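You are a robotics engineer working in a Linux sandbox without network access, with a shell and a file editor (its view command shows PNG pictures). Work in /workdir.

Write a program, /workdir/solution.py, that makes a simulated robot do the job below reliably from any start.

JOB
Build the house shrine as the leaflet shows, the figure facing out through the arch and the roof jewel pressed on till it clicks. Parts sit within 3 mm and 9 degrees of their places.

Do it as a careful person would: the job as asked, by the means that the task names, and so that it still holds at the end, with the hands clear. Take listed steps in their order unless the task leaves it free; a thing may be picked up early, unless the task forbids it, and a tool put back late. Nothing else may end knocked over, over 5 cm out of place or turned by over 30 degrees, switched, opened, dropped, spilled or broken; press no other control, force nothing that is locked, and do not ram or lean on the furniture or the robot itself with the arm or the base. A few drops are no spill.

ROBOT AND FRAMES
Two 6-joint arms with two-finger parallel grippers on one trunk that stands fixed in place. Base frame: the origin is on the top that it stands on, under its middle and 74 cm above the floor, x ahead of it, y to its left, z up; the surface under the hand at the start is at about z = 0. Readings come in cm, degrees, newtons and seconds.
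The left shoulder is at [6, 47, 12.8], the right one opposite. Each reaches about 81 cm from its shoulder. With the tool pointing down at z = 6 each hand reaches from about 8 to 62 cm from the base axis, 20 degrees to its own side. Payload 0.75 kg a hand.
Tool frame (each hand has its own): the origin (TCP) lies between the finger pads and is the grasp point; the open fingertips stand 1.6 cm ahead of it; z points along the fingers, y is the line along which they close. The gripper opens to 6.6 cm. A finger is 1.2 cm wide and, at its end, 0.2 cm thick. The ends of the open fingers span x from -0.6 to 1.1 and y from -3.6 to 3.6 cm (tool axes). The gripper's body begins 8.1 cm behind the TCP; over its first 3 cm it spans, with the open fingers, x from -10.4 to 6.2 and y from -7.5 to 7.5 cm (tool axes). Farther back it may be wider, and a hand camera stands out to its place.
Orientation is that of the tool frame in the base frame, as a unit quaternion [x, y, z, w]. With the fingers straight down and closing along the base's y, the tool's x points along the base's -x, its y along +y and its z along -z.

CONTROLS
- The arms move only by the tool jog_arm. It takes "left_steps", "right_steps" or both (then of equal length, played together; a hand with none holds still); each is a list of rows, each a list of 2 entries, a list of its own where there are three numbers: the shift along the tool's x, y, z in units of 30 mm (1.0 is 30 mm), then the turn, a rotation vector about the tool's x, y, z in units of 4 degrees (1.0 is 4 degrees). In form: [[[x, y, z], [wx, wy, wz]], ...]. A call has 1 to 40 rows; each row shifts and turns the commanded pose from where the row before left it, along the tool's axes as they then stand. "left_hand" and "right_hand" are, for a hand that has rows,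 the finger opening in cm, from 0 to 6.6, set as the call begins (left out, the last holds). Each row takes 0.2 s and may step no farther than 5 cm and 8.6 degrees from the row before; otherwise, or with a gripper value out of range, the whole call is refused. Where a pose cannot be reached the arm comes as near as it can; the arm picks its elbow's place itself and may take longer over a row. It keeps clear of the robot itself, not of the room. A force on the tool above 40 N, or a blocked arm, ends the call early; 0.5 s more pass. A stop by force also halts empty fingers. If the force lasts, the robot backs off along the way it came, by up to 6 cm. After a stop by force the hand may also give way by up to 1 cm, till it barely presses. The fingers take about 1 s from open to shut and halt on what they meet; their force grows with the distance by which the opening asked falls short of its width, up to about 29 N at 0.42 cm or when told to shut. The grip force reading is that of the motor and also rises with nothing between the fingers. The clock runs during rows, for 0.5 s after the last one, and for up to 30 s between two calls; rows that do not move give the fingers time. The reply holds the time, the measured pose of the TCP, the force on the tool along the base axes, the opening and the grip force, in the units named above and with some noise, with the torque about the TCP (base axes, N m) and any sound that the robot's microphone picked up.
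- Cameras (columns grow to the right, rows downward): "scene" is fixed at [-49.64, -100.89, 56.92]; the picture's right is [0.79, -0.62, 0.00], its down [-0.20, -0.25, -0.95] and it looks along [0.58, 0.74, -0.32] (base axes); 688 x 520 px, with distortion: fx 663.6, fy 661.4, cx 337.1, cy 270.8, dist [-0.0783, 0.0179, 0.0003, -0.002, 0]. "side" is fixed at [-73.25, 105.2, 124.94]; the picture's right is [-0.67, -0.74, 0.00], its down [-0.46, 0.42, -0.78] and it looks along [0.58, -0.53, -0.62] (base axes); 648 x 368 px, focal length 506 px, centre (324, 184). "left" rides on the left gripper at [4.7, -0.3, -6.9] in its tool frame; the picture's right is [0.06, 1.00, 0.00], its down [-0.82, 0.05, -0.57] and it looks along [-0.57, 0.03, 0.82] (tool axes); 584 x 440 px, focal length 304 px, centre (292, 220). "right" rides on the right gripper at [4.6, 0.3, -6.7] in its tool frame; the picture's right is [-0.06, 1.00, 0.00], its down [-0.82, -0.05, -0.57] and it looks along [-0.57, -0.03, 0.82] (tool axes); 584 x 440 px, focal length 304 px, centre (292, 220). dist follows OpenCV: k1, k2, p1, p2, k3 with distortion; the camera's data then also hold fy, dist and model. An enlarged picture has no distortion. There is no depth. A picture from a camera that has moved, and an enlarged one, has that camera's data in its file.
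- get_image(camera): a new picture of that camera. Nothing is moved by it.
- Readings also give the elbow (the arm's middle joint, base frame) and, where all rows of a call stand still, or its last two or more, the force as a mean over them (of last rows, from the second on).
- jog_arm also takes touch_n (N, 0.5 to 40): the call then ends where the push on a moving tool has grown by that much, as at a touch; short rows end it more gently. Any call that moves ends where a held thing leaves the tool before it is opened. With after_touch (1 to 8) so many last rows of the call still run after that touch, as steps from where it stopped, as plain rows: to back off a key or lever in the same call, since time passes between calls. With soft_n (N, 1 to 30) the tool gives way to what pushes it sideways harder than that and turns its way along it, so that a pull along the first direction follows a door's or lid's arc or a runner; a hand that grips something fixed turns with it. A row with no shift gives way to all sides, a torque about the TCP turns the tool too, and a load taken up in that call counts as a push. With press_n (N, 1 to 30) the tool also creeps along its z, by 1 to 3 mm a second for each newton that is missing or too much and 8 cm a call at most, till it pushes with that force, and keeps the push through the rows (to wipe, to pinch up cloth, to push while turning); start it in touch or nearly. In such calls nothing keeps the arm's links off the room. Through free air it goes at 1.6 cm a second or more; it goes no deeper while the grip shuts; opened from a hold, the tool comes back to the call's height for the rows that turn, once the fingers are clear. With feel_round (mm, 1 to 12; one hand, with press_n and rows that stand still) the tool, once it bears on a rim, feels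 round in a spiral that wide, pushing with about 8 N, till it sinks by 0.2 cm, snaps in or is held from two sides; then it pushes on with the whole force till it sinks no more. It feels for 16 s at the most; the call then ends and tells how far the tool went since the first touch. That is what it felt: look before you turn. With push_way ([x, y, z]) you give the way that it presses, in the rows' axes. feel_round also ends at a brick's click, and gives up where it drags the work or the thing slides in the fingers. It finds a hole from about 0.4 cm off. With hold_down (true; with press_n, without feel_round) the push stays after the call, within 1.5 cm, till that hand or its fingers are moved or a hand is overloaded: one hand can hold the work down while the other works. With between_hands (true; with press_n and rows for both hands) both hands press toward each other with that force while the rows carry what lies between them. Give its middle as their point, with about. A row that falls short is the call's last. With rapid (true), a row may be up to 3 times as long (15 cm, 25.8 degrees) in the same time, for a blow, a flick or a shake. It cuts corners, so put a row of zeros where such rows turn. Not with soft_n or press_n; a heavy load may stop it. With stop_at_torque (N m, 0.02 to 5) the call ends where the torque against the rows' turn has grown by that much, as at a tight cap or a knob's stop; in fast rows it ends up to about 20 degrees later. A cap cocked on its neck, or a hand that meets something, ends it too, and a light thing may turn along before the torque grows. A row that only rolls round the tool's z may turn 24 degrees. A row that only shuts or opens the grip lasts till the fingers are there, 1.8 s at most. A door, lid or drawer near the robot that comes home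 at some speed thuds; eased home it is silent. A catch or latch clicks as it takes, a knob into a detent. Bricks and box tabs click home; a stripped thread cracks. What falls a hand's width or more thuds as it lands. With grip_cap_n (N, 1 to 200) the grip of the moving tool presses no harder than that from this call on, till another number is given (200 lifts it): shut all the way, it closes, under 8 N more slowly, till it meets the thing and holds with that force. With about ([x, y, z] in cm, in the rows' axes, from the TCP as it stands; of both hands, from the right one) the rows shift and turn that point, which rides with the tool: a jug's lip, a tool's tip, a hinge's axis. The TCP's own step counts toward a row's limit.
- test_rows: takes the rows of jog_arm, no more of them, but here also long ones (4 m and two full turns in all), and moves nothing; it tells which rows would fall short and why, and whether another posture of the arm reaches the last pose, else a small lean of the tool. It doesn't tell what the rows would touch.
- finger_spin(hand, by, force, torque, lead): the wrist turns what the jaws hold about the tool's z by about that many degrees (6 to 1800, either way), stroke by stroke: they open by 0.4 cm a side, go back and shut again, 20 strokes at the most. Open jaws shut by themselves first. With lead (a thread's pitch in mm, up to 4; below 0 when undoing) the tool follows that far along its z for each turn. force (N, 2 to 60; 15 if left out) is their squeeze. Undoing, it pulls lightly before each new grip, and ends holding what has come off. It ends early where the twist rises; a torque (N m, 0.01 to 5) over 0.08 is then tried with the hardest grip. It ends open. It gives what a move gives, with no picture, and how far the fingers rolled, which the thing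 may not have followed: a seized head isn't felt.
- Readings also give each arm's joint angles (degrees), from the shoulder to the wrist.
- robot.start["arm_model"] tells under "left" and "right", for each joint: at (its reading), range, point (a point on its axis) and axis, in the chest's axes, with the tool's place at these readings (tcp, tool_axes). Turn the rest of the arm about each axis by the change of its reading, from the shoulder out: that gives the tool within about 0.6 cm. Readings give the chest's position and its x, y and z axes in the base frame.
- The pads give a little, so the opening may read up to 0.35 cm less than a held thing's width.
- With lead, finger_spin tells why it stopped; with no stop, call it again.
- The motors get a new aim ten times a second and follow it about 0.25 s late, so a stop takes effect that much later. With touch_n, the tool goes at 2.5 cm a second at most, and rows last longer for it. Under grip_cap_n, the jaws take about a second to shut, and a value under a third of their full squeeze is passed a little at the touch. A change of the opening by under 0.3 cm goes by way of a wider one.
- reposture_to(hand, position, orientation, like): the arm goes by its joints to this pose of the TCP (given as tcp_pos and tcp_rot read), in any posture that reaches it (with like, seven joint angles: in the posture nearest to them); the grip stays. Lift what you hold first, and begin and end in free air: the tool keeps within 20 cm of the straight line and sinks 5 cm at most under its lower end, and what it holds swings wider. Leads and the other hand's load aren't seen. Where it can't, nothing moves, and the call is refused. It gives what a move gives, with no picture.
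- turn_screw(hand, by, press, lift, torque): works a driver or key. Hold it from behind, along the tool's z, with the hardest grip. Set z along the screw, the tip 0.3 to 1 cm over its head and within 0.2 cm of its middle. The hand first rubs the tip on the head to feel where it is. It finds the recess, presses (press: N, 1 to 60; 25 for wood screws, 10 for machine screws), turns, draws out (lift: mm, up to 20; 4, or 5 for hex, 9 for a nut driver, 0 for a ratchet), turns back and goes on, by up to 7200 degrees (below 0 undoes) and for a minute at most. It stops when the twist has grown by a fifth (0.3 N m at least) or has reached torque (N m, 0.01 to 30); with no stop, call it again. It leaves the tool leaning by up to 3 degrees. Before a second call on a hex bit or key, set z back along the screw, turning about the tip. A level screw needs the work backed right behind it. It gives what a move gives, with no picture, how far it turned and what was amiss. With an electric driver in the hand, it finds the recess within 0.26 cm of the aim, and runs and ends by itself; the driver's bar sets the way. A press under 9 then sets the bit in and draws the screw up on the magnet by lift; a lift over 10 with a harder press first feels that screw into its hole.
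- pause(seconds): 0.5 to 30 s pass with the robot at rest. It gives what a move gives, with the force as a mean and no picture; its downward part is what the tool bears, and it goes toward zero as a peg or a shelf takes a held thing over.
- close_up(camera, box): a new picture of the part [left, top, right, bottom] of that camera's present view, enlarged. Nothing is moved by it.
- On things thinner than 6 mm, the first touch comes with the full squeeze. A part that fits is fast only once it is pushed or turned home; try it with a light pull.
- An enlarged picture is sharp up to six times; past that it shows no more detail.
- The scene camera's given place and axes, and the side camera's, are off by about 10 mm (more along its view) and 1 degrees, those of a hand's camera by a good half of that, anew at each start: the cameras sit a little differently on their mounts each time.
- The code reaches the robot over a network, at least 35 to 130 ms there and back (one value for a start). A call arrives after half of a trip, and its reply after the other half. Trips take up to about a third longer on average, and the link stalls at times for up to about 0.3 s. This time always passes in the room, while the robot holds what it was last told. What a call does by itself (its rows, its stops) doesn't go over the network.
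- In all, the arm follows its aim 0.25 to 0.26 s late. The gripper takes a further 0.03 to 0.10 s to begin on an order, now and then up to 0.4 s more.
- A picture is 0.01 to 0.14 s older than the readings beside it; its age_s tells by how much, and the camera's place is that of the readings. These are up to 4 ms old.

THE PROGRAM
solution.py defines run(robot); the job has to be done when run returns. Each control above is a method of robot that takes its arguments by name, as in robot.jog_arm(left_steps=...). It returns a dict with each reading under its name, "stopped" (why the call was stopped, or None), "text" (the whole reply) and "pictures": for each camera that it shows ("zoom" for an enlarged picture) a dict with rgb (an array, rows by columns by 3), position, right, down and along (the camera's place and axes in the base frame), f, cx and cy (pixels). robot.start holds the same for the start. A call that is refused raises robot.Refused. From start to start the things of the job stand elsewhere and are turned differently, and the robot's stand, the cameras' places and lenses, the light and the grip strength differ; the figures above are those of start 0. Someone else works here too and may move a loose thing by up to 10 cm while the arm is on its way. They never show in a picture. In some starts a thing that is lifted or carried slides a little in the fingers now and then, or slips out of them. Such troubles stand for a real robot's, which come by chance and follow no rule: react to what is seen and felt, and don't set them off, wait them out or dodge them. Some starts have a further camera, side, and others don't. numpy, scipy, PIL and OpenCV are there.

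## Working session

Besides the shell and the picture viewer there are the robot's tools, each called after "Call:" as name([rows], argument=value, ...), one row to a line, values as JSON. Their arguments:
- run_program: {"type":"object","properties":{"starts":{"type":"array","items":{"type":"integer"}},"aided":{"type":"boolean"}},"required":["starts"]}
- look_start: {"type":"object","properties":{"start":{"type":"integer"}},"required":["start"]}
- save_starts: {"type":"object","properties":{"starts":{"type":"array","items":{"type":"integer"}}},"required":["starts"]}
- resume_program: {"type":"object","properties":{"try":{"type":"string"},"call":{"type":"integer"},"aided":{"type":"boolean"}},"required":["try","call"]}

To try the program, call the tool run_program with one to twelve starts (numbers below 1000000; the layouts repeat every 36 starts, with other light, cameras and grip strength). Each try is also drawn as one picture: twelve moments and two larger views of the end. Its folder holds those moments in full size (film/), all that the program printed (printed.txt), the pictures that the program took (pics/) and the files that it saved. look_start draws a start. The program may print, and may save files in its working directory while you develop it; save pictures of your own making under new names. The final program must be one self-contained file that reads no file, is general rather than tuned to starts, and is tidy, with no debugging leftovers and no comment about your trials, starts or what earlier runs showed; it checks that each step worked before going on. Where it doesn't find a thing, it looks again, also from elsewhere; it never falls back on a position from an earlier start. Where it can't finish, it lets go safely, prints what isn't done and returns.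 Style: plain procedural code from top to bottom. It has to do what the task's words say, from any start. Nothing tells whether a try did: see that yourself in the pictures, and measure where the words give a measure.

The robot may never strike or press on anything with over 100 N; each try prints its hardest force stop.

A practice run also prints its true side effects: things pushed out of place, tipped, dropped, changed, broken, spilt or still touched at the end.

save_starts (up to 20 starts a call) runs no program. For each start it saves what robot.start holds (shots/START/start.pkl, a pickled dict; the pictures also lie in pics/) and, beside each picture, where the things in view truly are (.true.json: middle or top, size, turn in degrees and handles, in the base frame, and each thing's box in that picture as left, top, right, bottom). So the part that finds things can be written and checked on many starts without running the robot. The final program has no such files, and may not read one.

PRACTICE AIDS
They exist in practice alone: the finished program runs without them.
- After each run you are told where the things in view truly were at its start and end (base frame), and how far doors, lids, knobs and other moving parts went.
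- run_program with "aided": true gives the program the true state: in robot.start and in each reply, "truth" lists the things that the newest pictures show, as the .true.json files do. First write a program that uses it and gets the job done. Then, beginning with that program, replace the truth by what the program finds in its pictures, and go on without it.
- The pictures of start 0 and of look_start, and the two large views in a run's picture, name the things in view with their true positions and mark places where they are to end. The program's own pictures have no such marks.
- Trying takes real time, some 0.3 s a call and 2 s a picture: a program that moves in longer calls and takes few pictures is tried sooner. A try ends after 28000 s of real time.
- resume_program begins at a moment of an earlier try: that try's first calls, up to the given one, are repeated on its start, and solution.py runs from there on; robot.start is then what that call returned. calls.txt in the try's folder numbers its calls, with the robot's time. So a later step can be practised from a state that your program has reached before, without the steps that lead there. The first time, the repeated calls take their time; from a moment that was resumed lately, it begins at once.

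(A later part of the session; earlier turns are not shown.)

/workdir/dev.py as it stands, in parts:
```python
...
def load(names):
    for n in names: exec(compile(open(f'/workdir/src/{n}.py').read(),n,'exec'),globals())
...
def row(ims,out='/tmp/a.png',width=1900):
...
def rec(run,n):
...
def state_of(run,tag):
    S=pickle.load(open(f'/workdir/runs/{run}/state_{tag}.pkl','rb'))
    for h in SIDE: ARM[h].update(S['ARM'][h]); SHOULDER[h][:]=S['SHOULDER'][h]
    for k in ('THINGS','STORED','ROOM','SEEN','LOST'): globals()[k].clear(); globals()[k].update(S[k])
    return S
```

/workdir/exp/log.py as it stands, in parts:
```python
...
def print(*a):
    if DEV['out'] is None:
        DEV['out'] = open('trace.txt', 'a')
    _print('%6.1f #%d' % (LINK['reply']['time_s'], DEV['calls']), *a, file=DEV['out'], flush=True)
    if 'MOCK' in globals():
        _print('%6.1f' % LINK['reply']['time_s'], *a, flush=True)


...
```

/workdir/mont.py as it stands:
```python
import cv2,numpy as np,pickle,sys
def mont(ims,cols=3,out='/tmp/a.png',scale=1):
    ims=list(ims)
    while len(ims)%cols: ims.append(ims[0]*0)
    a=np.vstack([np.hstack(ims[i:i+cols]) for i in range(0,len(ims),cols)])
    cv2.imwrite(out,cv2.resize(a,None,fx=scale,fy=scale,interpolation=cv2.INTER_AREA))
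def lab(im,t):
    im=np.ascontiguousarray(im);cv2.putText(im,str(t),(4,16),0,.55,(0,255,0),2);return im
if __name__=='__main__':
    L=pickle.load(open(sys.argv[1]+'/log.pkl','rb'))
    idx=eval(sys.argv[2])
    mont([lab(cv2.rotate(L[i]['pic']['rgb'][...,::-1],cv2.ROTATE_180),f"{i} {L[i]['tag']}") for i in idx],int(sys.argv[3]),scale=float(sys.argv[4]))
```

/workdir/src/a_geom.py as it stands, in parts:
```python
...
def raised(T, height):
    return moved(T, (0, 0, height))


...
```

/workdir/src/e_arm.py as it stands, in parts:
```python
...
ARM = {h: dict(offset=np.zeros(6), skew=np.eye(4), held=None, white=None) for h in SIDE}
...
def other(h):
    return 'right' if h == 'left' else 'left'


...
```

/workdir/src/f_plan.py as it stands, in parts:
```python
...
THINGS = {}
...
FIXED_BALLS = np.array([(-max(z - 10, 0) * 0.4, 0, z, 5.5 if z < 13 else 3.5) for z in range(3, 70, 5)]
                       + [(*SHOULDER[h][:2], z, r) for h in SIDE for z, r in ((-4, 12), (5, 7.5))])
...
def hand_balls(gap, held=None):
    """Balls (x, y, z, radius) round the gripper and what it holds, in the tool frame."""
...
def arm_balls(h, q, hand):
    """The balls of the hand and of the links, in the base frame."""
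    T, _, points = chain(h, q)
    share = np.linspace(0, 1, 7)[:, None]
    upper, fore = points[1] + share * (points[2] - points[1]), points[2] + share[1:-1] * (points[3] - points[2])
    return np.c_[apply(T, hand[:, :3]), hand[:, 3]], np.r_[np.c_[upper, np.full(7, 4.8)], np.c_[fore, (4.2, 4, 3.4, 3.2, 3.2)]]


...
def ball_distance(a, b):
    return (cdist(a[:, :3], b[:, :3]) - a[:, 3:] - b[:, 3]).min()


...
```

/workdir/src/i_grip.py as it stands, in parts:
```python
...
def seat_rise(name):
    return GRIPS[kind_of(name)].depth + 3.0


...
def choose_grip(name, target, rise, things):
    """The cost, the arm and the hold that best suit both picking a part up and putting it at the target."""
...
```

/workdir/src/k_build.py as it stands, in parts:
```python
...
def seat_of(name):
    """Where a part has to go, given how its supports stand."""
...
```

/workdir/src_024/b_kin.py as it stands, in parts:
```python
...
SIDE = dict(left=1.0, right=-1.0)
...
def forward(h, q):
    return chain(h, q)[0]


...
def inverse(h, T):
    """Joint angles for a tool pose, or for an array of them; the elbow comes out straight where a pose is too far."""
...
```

```bash
cd /workdir; cat > tr.sh <<'EOF'
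#!/bin/bash
# tr.sh RUN [from-pattern] : compact trace
sed -n "/${2:-.}/,\$p" runs/$1/trace.txt | grep -v "sink\|poise\|CHECKP\|^  File\|^    \S\|^  *[~^]\|^$" | sed 's/ sd \[[^]]*\]//; s/  */ /g' | cut -c1-${3:-190}
EOF
chmod +x tr.sh; for s in 1008 1009 1011 1012 1014 1016 1017; do echo "== $s"; ./tr.sh 025_start$s | tail -13 | cut -c1-130; done
```

```text
== 1008
1292.4 #594 >> confirm True
1292.4 #594 ===== bowl
1292.4 #594 no place to put the bowl down
1308.4 #598 examined base [18.03 -4.89 0.02] -100.0 2 share 0.88 suits 0.63
1308.4 #598 no place to put the bowl down
1326.9 #602 examined base [17.97 -4.9 -0.01] -100.0 2 share 0.88 suits 0.63
1326.9 #602 no place to put the bowl down
1342.3 #606 examined base [18. -4.89 0. ] -100.2 2 share 0.83 suits 0.58
1342.3 #606 no place to put the bowl down
1342.3 #606 Traceback (most recent call last):
<run_path>.Trouble: the bowl is not in its seat
1342.3 #606 Stopped: the bowl is not in its seat
1360.5 #608 Not done: bowl, candlestick 1, candlestick 2, lid, ceiling, roof, jewel
== 1009
 896.2 #380 >> confirm True
 896.2 #380 ===== plain
 896.2 #380 no grip on the plain is within reach
 911.0 #384 examined base [21.9 -6.68 -0.02] -65.8 2 share 0.83 suits 0.46
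 911.0 #384 no grip on the plain is within reach
 927.3 #388 examined base [21.83 -6.65 -0.01] -65.8 2 share 0.88 suits 0.45
 927.3 #388 no grip on the plain is within reach
 944.6 #392 examined base [21.9 -6.61 -0.05] -65.8 2 share 0.89 suits 0.50
 944.6 #392 no grip on the plain is within reach
 944.6 #392 Traceback (most recent call last):
<run_path>.Trouble: the plain is not in its seat
 944.6 #392 Stopped: the plain is not in its seat
 959.1 #394 Not done: plain, lattice 1, lattice 2, arch, bowl, candlestick 1, candlestick 2, lid, ceiling, roof, jewel
== 1011
 985.0 #414 >> confirm True
 985.0 #414 ===== plain
 985.0 #414 no grip on the plain is within reach
 996.7 #418 examined base [22.83 -2.75 0.02] -78.1 2 share 0.92 suits 0.61
 996.7 #418 no grip on the plain is within reach
1008.4 #422 examined base [22.87 -2.73 0.05] -77.9 2 share 0.91 suits 0.66
1008.4 #422 no grip on the plain is within reach
1020.8 #426 examined base [22.88 -2.76 0.02] -78.1 2 share 0.93 suits 0.62
1020.8 #426 no grip on the plain is within reach
1020.8 #426 Traceback (most recent call last):
<run_path>.Trouble: the plain is not in its seat
1020.8 #426 Stopped: the plain is not in its seat
1036.8 #428 Not done: plain, lattice 1, lattice 2, arch, bowl, candlestick 1, candlestick 2, lid, ceiling, roof, jewel
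== 1012
1649.1 #755 gauge 104 lid ++ OK 0.94 [0.96 0.93] moved [-0. -0.04 0.08 -0.36 0.03 -0.11] off [ 0.13 0.01 3.3 0.07 0.12 -0. ]
1665.4 #763 gauge 105 lid +++ OK 0.73 [0.95 0.15 0.91] moved [ 0.04 0.01 -0. 0.01 0.02 0. ] off [ 0.19 -0.02 1.46 -0.69 -1.27 -0. 
1678.8 #769 gauge 106 lid ++ OK 0.48 [0. 0.9] moved [ 0.03 -0.04 -0. -0.54 -0.21 -0.02] off [ 0.01 0.05 -0.04 0.52 1.01 -0. ]
1678.8 #769 >> insert True
1687.0 #774 gauge 107 lid ++ OK 0.74 [0.53 0.91] moved [-0.01 0.03 -0.04 0.52 0.06 0. ] off [-0.06 0.06 -0.04 0.52 0.06 -0. ]
1687.0 #774 >> confirm True
1687.0 #774 ===== ceiling
1696.5 #778 sight 108 ceiling left False share 0.00 suits 0.00 [0. 0. 0. 0. 0. 0.]
1700.8 #782 Traceback (most recent call last):
Refused: row 1 steps farther than a row can; nothing moved
1700.8 #782 Stopped: row 1 steps farther than a row can; nothing moved
1700.8 #782 While clearing the hands: row 1 steps farther than a row can; nothing moved
1700.8 #782 Not done: ceiling, roof, jewel
== 1014
2393.0 #1092 jewel peak 0.71 [ 11. -33.5] 2393.0 2
2403.8 #1096 examined jewel [ 10.76 -33.43 -0.05] -0.0 2 share 0.96 suits 0.70
2409.9 #1099 sight 148 jewel right True share 1.00 suits 0.78 [ 0.11 -0.01 -0.02 -0.04 -0.02 0. ]
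2428.3 #1109 jewel peak 0.71 [ 11. -33.5] 2428.3 2
2439.5 #1113 examined jewel [ 10.83 -33.4 -0.02] -0.0 2 share 0.92 suits 0.49
2444.3 #1116 sight 150 jewel right True share 1.00 suits 0.79 [ 0.01 -0.02 -0.03 -0.04 -0.03 0. ]
2469.3 #1128 jewel peak 0.70 [ 10.5 -33.5] 2469.3 3
2481.1 #1132 examined jewel [ 10.72 -33.32 -0. ] -0.0 2 share 0.93 suits 0.67
2481.1 #1132 the jewel could not be grasped
2481.1 #1132 Traceback (most recent call last):
<run_path>.Trouble: the jewel is not in its seat
2481.1 #1132 Stopped: the jewel is not in its seat
2489.3 #1133 Not done: jewel
== 1016
 899.0 #395 >> confirm True
 899.0 #395 ===== plain
 899.0 #395 no grip on the plain is within reach
 908.6 #399 examined base [22.74 -3.08 -0.05] -78.9 2 share 0.90 suits 0.49
 908.6 #399 no grip on the plain is within reach
 920.4 #403 examined base [22.68 -3.07 -0.02] -79.0 2 share 0.91 suits 0.42
 920.4 #403 no grip on the plain is within reach
 933.9 #407 examined base [22.65 -3.07 0. ] -78.9 2 share 0.92 suits 0.53
 933.9 #407 no grip on the plain is within reach
 933.9 #407 Traceback (most recent call last):
<run_path>.Trouble: the plain is not in its seat
 933.9 #407 Stopped: the plain is not in its seat
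 945.7 #409 Not done: plain, lattice 1, lattice 2, arch, bowl, candlestick 1, candlestick 2, lid, ceiling, roof, jewel
== 1017
1637.9 #594 figure peak 0.47 [ 16. -36.] 1637.9 2
1651.4 #600 examined figure [ 16.15 -36.41 -0.02] -76.7 3 share 0.83 suits 0.35
1676.7 #603 sight 69 figure right True share 0.84 suits 0.37 [ 0.04 -0.13 0.02 -0.01 -0.07 -0.02]
1695.5 #613 figure peak 0.52 [ 16. -36.5] 1695.5 2
1709.5 #619 examined figure [ 16.1 -36.52 -0.01] -78.9 3 share 0.81 suits 0.35
1729.7 #622 sight 71 figure right True share 0.84 suits 0.36 [ 0.07 -0.04 -0.01 0. -0.02 0.78]
1751.0 #634 figure peak 0.59 [ 16. -36.5] 1751.0 2
1764.8 #640 examined figure [ 16.12 -36.42 0.01] -76.4 3 share 0.78 suits 0.32
1764.8 #640 the figure could not be grasped
1764.8 #640 Traceback (most recent call last):
<run_path>.Trouble: the figure is not in its seat
1764.8 #640 Stopped: the figure is not in its seat
1784.6 #641 Not done: figure, post 1, post 2, post 3, post 4, plain, lattice 1, lattice 2, arch, bowl, candlestick 1, candlestick 
```

```bash
cd /workdir && sed -n '/===== ceiling/,$p' runs/025_start1012/trace.txt | cut -c1-150 | head -40; sed -n '774,784p' runs/025_start1012/calls.txt; echo; sed -n '/===== jewel/,$p' runs/025_start1014/trace.txt | cut -c1-150 | head -24; echo; sed -n '/===== figure/,$p' runs/025_start1017/trace.txt | cut -c1-150 | head -48
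```

```text
1687.0 #774 ===== ceiling
1696.5 #778   sight 108 ceiling left False share 0.00 suits 0.00 [0. 0. 0. 0. 0. 0.]
1700.8 #782 Traceback (most recent call last):
  File "solution.py", line 2202, in _
    inner(name)
    ~~~~~^^^^^^
  File "solution.py", line 1963, in seat_part
    h = holder() or fetch(name)
                    ~~~~~^^^^^^
  File "solution.py", line 1937, in fetch
    h = grasp(name, seat, rise)
  File "solution.py", line 2088, in <lambda>
    globals()[name] = lambda *a, **k: f(inner, *a, **k)
                                      ~^^^^^^^^^^^^^^^^
  File "solution.py", line 2181, in _
    h = inner(name, target, rise)
  File "solution.py", line 1612, in grasp
    find_again(name)
    ~~~~~~~~~~^^^^^^
  File "solution.py", line 1582, in find_again
    seek([owner], [], before[:3, 3])
    ~~~~^^^^^^^^^^^^^^^^^^^^^^^^^^^^
  File "solution.py", line 1136, in seek
    cover(views, 2 + attempt, interest if attempt < 3 else np.ones_like(interest))
    ~~~~~^^^^^^^^^^^^^^^^^^^^^^^^^^^^^^^^^^^^^^^^^^^^^^^^^^^^^^^^^^^^^^^^^^^^^^^^^
  File "solution.py", line 1106, in cover
    view = watch(points[::1 + len(points) // 30], False, far=(30, 44), rise=(45, 85), unlike=eyes)
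  File "solution.py", line 1089, in watch
    if face(h, points, **wishes):
       ~~~~^^^^^^^^^^^^^^^^^^^^^
  File "solution.py", line 939, in face
    follow(h, legs, 3)
    ~~~~~~^^^^^^^^^^^^
  File "solution.py", line 690, in follow
    play(h, led(h, rows) + rows[-1:] * 2, max(rest - 1, 0))
    ~~~~^^^^^^^^^^^^^^^^^^^^^^^^^^^^^^^^^^^^^^^^^^^^^^^^^^^
  File "solution.py", line 654, in play
    take_in(LINK['robot'].jog_arm(**{h + '_steps': rows[first:first + 40]}, **options))
            ~~~~~~~~~~~~~~~~~~~~~^^^^^^^^^^^^^^^^^^^^^^^^^^^^^^^^^^^^^^^^^^^^^^^^^^^^^
  File "solution.py", line 2041, in f
774 1687.2 s close_up
775 1694.1 s jog_arm
776 1695.5 s jog_arm
777 1696.5 s jog_arm
778 1696.6 s close_up
779 1699.0 s jog_arm
780 1699.1 s get_image
781 1700.8 s jog_arm
782 1700.8 s get_image

1818.5 #838 ===== jewel
1829.6 #842   sight 117 jewel right True share 1.00 suits 0.79 [ 0.19 -0.08 -0.02 -0.04 -0.02  0.  ]
1831.1 #843   poise 1 [ 0.13  0.04  2.8  -0.71 -5.51 -0.14] q [ 81. -19. 147.  -9.  67. 146.]
1832.7 #844     sink 1.70: 1.66 [-0.07  0.1  -0.44 -2.75 -0.31] fz 0.9
1834.3 #845     sink 0.60: 1.15 [-0.14  0.08 -0.04 -1.67  0.11] fz 3.3
1835.9 #846     sink 0.55: 1.13 [-0.12  0.08 -0.02 -1.67 -0.05] fz 3.0
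1837.5 #847     sink 0.38: 1.13 [-0.04  0.06  0.02 -1.84 -0.2 ] fz 3.5
1851.6 #852 jewel peak 0.70 [ 10.5 -33.5] 1851.6 2
1862.5 #856   examined jewel [ 10.72 -33.45  -0.02] 0.0 2 share 0.94 suits 0.69
1867.8 #859   sight 119 jewel right True share 1.00 suits 0.79 [ 0.11  0.05 -0.02 -0.04 -0.02  0.  ]
1869.3 #860   poise 1 [ 0.1   0.02  2.75 -0.67 -5.87  0.04] q [ 82. -18. 147.  -9.  67. 146.]
1870.9 #861     sink 1.70: 1.65 [-0.09  0.05 -0.33 -3.62 -0.04] fz 1.6
1872.5 #862     sink 0.60: 0.75 [-0.2   0.17  0.16 -1.33 -0.21] fz 2.7
1874.1 #863     sink 0.15: 0.71 [-0.18  0.16  0.17 -1.34 -0.22] fz 2.9
1875.8 #864     sink -0.04: 0.70 [-0.18  0.19  0.34 -1.32 -0.37] fz 4.2
1887.9 #869 jewel peak 0.70 [ 11.  -33.5] 1887.9 2
1900.1 #873   examined jewel [ 10.7  -33.37  -0.01] -0.0 2 share 0.90 suits 0.59
1906.0 #876   sight 121 jewel right True share 1.00 suits 0.82 [ 0.13 -0.07 -0.03 -0.04 -0.02  0.  ]
1907.6 #877   poise 1 [ 0.24  0.04  2.86 -0.64 -5.87 -0.18] q [ 81. -19. 147.  -9.  67. 146.]
1909.2 #878     sink 1.70: 1.74 [ 0.05  0.05 -0.37 -3.28 -0.21] fz 1.7
1910.8 #879     sink 0.60: 0.90 [-0.3   0.16  0.22 -0.84 -0.  ] fz 2.3
1912.4 #880     sink 0.30: 0.87 [-0.25  0.16  0.31 -0.92 -0.  ] fz 3.6
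1913.6 #881     sink 0.12: 0.87 [-0.21  0.15  0.48 -1.07  0.11] fz 3.4
1926.5 #886 jewel peak 0.68 [ 10.5 -33.5] 1926.5 2

 705.3 #287 ===== figure
 724.2 #291   sight 36 figure right True share 0.84 suits 0.38 [ 0.01 -0.05 -0.   -0.08 -0.    0.19]
 726.1 #292   poise 1 [-0.23  0.45  2.63 -2.72 -1.38  0.05] q [  46.  -32.  149.    0.   66. -147.]
 727.7 #293     sink 1.70: 1.68 [-0.23  0.4  -1.79 -0.6   0.37] fz 1.0
 729.4 #294     sink 0.60: 1.03 [-0.06  0.03 -1.78 -0.7  -0.17] fz 1.3
 731.0 #295     sink 0.43: 0.98 [-0.02  0.06 -1.43 -1.07 -0.17] fz 1.0
 732.6 #296     sink 0.23: 0.96 [-0.02 -0.01 -1.54 -1.06 -0.28] fz 0.5
 749.1 #303 figure peak 0.55 [ 16.  -36.5] 749.1 3
 764.7 #309   examined figure [ 16.11 -36.49  -0.01] -80.8 3 share 0.79 suits 0.33
 789.0 #312   sight 38 figure right True share 0.82 suits 0.36 [ 0.09 -0.08  0.   -0.05 -0.04  1.67]
 790.5 #313   poise 1 [-0.07  0.04  2.77 -3.07 -2.16 -0.41] q [  47.  -32.  149.   -0.   67. -144.]
 792.2 #314     sink 1.70: 1.73 [-0.06  0.   -1.88 -1.19  0.03] fz 1.2
 793.2 #315     sink 0.60: 1.25 [-0.01 -0.03 -1.41 -0.99 -0.04] fz 1.2
 794.8 #316     sink 0.65: 1.22 [ 0.01 -0.06 -1.42 -0.98 -0.04] fz 0.4
 796.5 #317     sink 0.47: 1.21 [ 0.07 -0.04 -1.55 -1.09  0.07] fz 1.4
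 808.0 #322 figure peak 0.60 [ 16.  -36.5] 808.0 2
 821.4 #328   examined figure [ 16.15 -36.51  -0.04] -77.6 3 share 0.77 suits 0.35
 840.7 #331   sight 40 figure right True share 0.82 suits 0.35 [-0.   -0.02  0.   -0.05 -0.05  0.26]
 842.2 #332   poise 1 [ 0.04 -0.05  2.9  -3.51 -2.27 -0.02] q [  47.  -32.  149.   -0.   68. -146.]
 843.9 #333     sink 1.70: 1.80 [-0.   -0.04 -2.08 -1.41 -0.5 ] fz 2.0
 845.2 #334     sink 0.60: 1.16 [ 0.11  0.06 -1.42 -0.62  0.26] fz 1.2
 846.8 #335     sink 0.56: 1.12 [-0.    0.03 -1.17 -0.76  0.38] fz 1.0
 848.5 #336     sink 0.37: 1.10 [-0.05  0.08 -1.17 -0.64  0.38] fz 1.4
 860.4 #341 figure peak 0.48 [ 16. -37.] 860.4 2
 875.3 #347   examined figure [ 16.13 -36.42   0.03] -76.7 3 share 0.77 suits 0.38
 891.4 #350   sight 42 figure right True share 0.80 suits 0.35 [ 0.08 -0.12 -0.01 -0.02  0.03 -0.22]
 895.3 #353   poise 3 [ 0.05 -0.07  2.85 -3.31 -2.53 -0.24] q [  47.  -32.  149.   -0.   68. -146.]
 897.0 #354     sink 1.70: 1.74 [ 0.    0.1  -1.91 -1.32 -0.01] fz 1.1
 898.6 #355     sink 0.60: 1.05 [ 0.    0.04 -1.09 -0.89  0.05] fz 1.4
 900.2 #356     sink 0.45: 1.02 [ 0.02  0.   -1.08 -0.88  0.06] fz 1.1
 901.9 #357     sink 0.27: 0.95 [-0.04  0.13 -0.74 -0.56  0.18] fz 0.6
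 917.1 #364 figure peak 0.51 [ 16.  -36.5] 917.1 3
 933.2 #370   examined figure [ 16.2  -36.46   0.  ] -77.2 3 share 0.75 suits 0.31
 933.2 #370 the figure could not be grasped
 965.6 #374   examined base [22.67 -3.1  -0.04] -77.8 2 share 0.91 suits 0.67
 974.4 #377   sight 45 figure right True share 0.80 suits 0.38 [-0.03 -0.07  0.   -0.01 -0.01  0.33]
 976.0 #378   poise 1 [-0.03  0.11  2.9  -3.32 -2.14 -0.11] q [  46.  -32.  148.    0.   68. -147.]
 977.6 #379     sink 1.70: 1.69 [-0.05  0.2  -1.92 -1.04  0.01] fz 1.9
 978.9 #380     sink 0.60: 1.21 [ 0.04  0.03 -1.81 -0.91  0.05] fz 1.5
 980.5 #381     sink 0.61: 1.18 [ 0.06  0.   -1.81 -0.91  0.05] fz 1.6
 982.1 #382     sink 0.43: 1.18 [ 0.14 -0.12 -2.17 -1.24  0.04] fz 1.3
 993.6 #387 figure peak 0.50 [ 16.  -36.5] 993.6 2
1009.2 #393   examined figure [ 16.11 -36.46  -0.  ] -77.0 3 share 0.77 suits 0.34
1028.0 #396   sight 47 figure right True share 0.83 suits 0.35 [ 0.08 -0.09  0.01  0.01 -0.04  0.16]
1029.5 #397   poise 1 [-0.02 -0.04  2.9  -3.44 -2.38  0.33] q [  47.  -32.  148.   -0.   68. -147.]
1031.2 #398     sink 1.70: 1.75 [ 0.11 -0.07 -2.39 -1.6  -0.14] fz 1.5
1032.8 #399     sink 0.60: 0.89 [-0.01  0.06 -0.86 -0.75  0.07] fz 0.1
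1034.5 #400     sink 0.29: 0.86 [ 0.01  0.04 -0.86 -0.75  0.07] fz 0.0
```

```bash
cd /workdir && cat > t.py <<'EOF'
from dev import *
def parts(h,q,gap):
    f,l=arm_balls(h,q,hand_balls(gap));B=np.r_[f,l[7:]];o=other(h);m=np.concatenate(arm_balls(o,ARM[o]['q'],hand_balls(ARM[o]['gap'])))
    return dict(pole=round(ball_distance(B,FIXED_BALLS[:14]),1),base=round(ball_distance(B,FIXED_BALLS[14:]),1),own=round(ball_distance(f,l[:9]),1),mate=round(ball_distance(B,m),1),tool=forward(h,q)[:3,3])
S=state_of('025_start1012','lid')
for h in SIDE: print(h,ARM[h]['q'],ARM[h]['command']-ARM[h]['q'],parts(h,ARM[h]['q'],6.6))
R=rec('025_start1012',108)
for h in SIDE: print(h,ARM[h]['q'],ARM[h]['command'],parts(h,ARM[h]['q'],5))
ims=[v['img'][...,::-1] for v in R['views']]
print(parts('right',np.array([81,-17,150,-9,62,146.]),4.2),parts('right',np.array([46,-32,153,0,62,-147.]),5.2))
for s,n in ((1014,117),(1017,36)):
    R=rec('025_start%d'%s,n);name=R['name'];c,h,hold=choose_grip(name,seat_of(name),seat_rise(name),THINGS)
    for z in (4.5,1,0): q=inverse(h,raised(THINGS[name]@hold,z));print(name,c,z,q,parts(h,q,5))
    ims+=[v['img'][...,::-1] for v in R['views']]
row(ims,width=1780)
st=pickle.load(open('shots/0/start.pkl','rb'));print([ (j['range']) for j in st['arm_model']['left']['joints']] if 'joints' in st['arm_model']['left'] else st['arm_model']['left'].keys())
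EOF
python t.py; grep -rh -o "short[^\"]\{0,200\}" runs/0[01]*/printed.txt runs/0*/trace.txt 2>/dev/null | sed 's/[0-9.]\+/N/g' | sort | uniq -c | sort -rn | head
```

```text
left [ 93.08  20.11  23.93 -27.1  125.38  16.4 ] [-32.    -5.6   42.25  42.49 -32.13 -27.14] {'pole': np.float64(12.9), 'base': np.float64(30.5), 'own': np.float64(5.9), 'mate': np.float64(13.2), 'tool': array([11.3 ,  7.58, 42.08])}
right [72.05 21.31 84.43 -9.99 65.39 48.39] [-0.01 -0.59  0.04 -0.    0.    0.01] {'pole': np.float64(13.8), 'base': np.float64(26.9), 'own': np.float64(12.2), 'mate': np.float64(13.2), 'tool': array([23.95, -1.92, 11.02])}
left [ 93.19  19.67  25.79 -27.06 124.41  16.71] [ 61.03  12.17  83.21 -21.47  92.28  96.34] {'pole': np.float64(12.6), 'base': np.float64(30.5), 'own': np.float64(6.1), 'mate': np.float64(31.0), 'tool': array([11.29,  7.37, 41.69])}
right [ 40.31 -27.19 105.85   0.88 100.34   5.31] [ 41.   -26.88 105.83   0.29 100.66   6.  ] {'pole': np.float64(34.3), 'base': np.float64(22.3), 'own': np.float64(10.7), 'mate': np.float64(31.0), 'tool': array([ 22.1 , -33.02,  28.18])}
{'pole': np.float64(21.5), 'base': np.float64(1.5), 'own': np.float64(4.9), 'mate': np.float64(34.0), 'tool': array([ 10.9 , -33.82,   3.68])} {'pole': np.float64(27.7), 'base': np.float64(3.0), 'own': np.float64(2.5), 'mate': np.float64(40.8), 'tool': array([ 15.61, -37.12,   6.05])}
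jewel 0.8343130505486467 4.5 [ 81.57 -26.51 147.93  -8.01  68.24 145.17] {'pole': np.float64(22.0), 'base': np.float64(3.5), 'own': np.float64(5.2), 'mate': np.float64(54.2), 'tool': array([ 10.66, -33.35,   7.07])}
jewel 0.8343130505486467 1 [ 81.57 -20.61 151.95  -8.73  58.43 146.78] {'pole': np.float64(21.6), 'base': np.float64(1.6), 'own': np.float64(4.4), 'mate': np.float64(55.0), 'tool': array([ 10.66, -33.35,   3.57])}
jewel 0.8343130505486467 0 [ 81.57 -18.58 152.93  -9.04  55.45 147.34] {'pole': np.float64(21.5), 'base': np.float64(1.2), 'own': np.float64(4.2), 'mate': np.float64(55.2), 'tool': array([ 10.66, -33.35,   2.57])}
figure 0.533952522675299 4.5 [  46.81  -37.97  148.18   -0.11   69.67 -145.84] {'pole': np.float64(28.5), 'base': np.float64(5.6), 'own': np.float64(4.0), 'mate': np.float64(57.5), 'tool': array([ 15.9 , -36.55,   9.8 ])}
figure 0.533952522675299 1 [  46.81  -33.72  153.3    -0.12   60.3  -145.82] {'pole': np.float64(27.6), 'base': np.float64(3.6), 'own': np.float64(2.6), 'mate': np.float64(58.5), 'tool': array([ 15.9 , -36.55,   6.3 ])}
figure 0.533952522675299 0 [  46.81  -32.12  154.64   -0.13   57.37 -145.81] {'pole': np.float64(27.3), 'base': np.float64(3.1), 'own': np.float64(2.1), 'mate': np.float64(58.8), 'tool': array([ 15.9 , -36.55,   5.3 ])}
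dict_keys(['at', 'range', 'point', 'axis', 'slides', 'tcp', 'tool_axes'])
```

View /tmp/a.png

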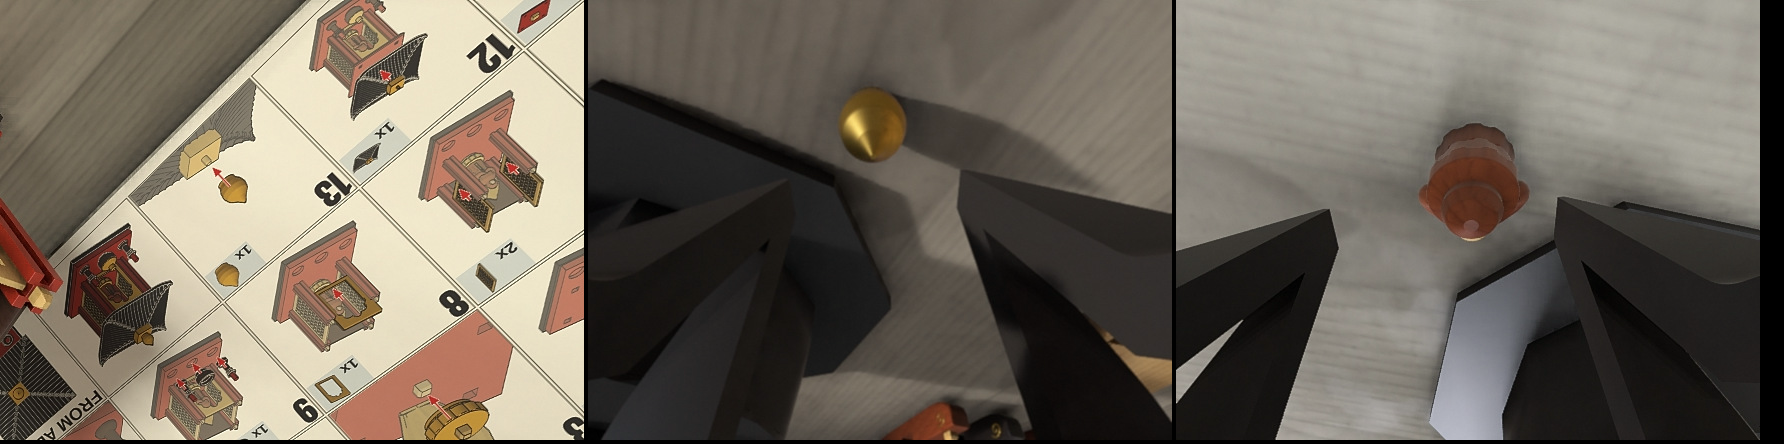

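```bash
cd /workdir && ls && wc -l src/*.py && cat build.sh
```

```text
__pycache__
build.sh
dev.py
exp
layouts
layouts.py
mock.py
mont.py
pics
runs
shots
show.py
solution.py
src
src_019
src_024
src_old
start0
t.py
t2.py
tools_truth.py
tr.sh
  132 src/a_geom.py
   68 src/b_kin.py
  304 src/c_vision.py
   89 src/d_models.py
  140 src/e_arm.py
  208 src/f_plan.py
  216 src/g_find.py
  102 src/h_learn.py
  195 src/i_grip.py
  241 src/j_handle.py
  276 src/k_build.py
   45 src/l_main.py
 2016 total
#!/bin/bash
cd /workdir; cat src/*.py $@ > solution.py; python -m py_compile solution.py && wc -l solution.py
```

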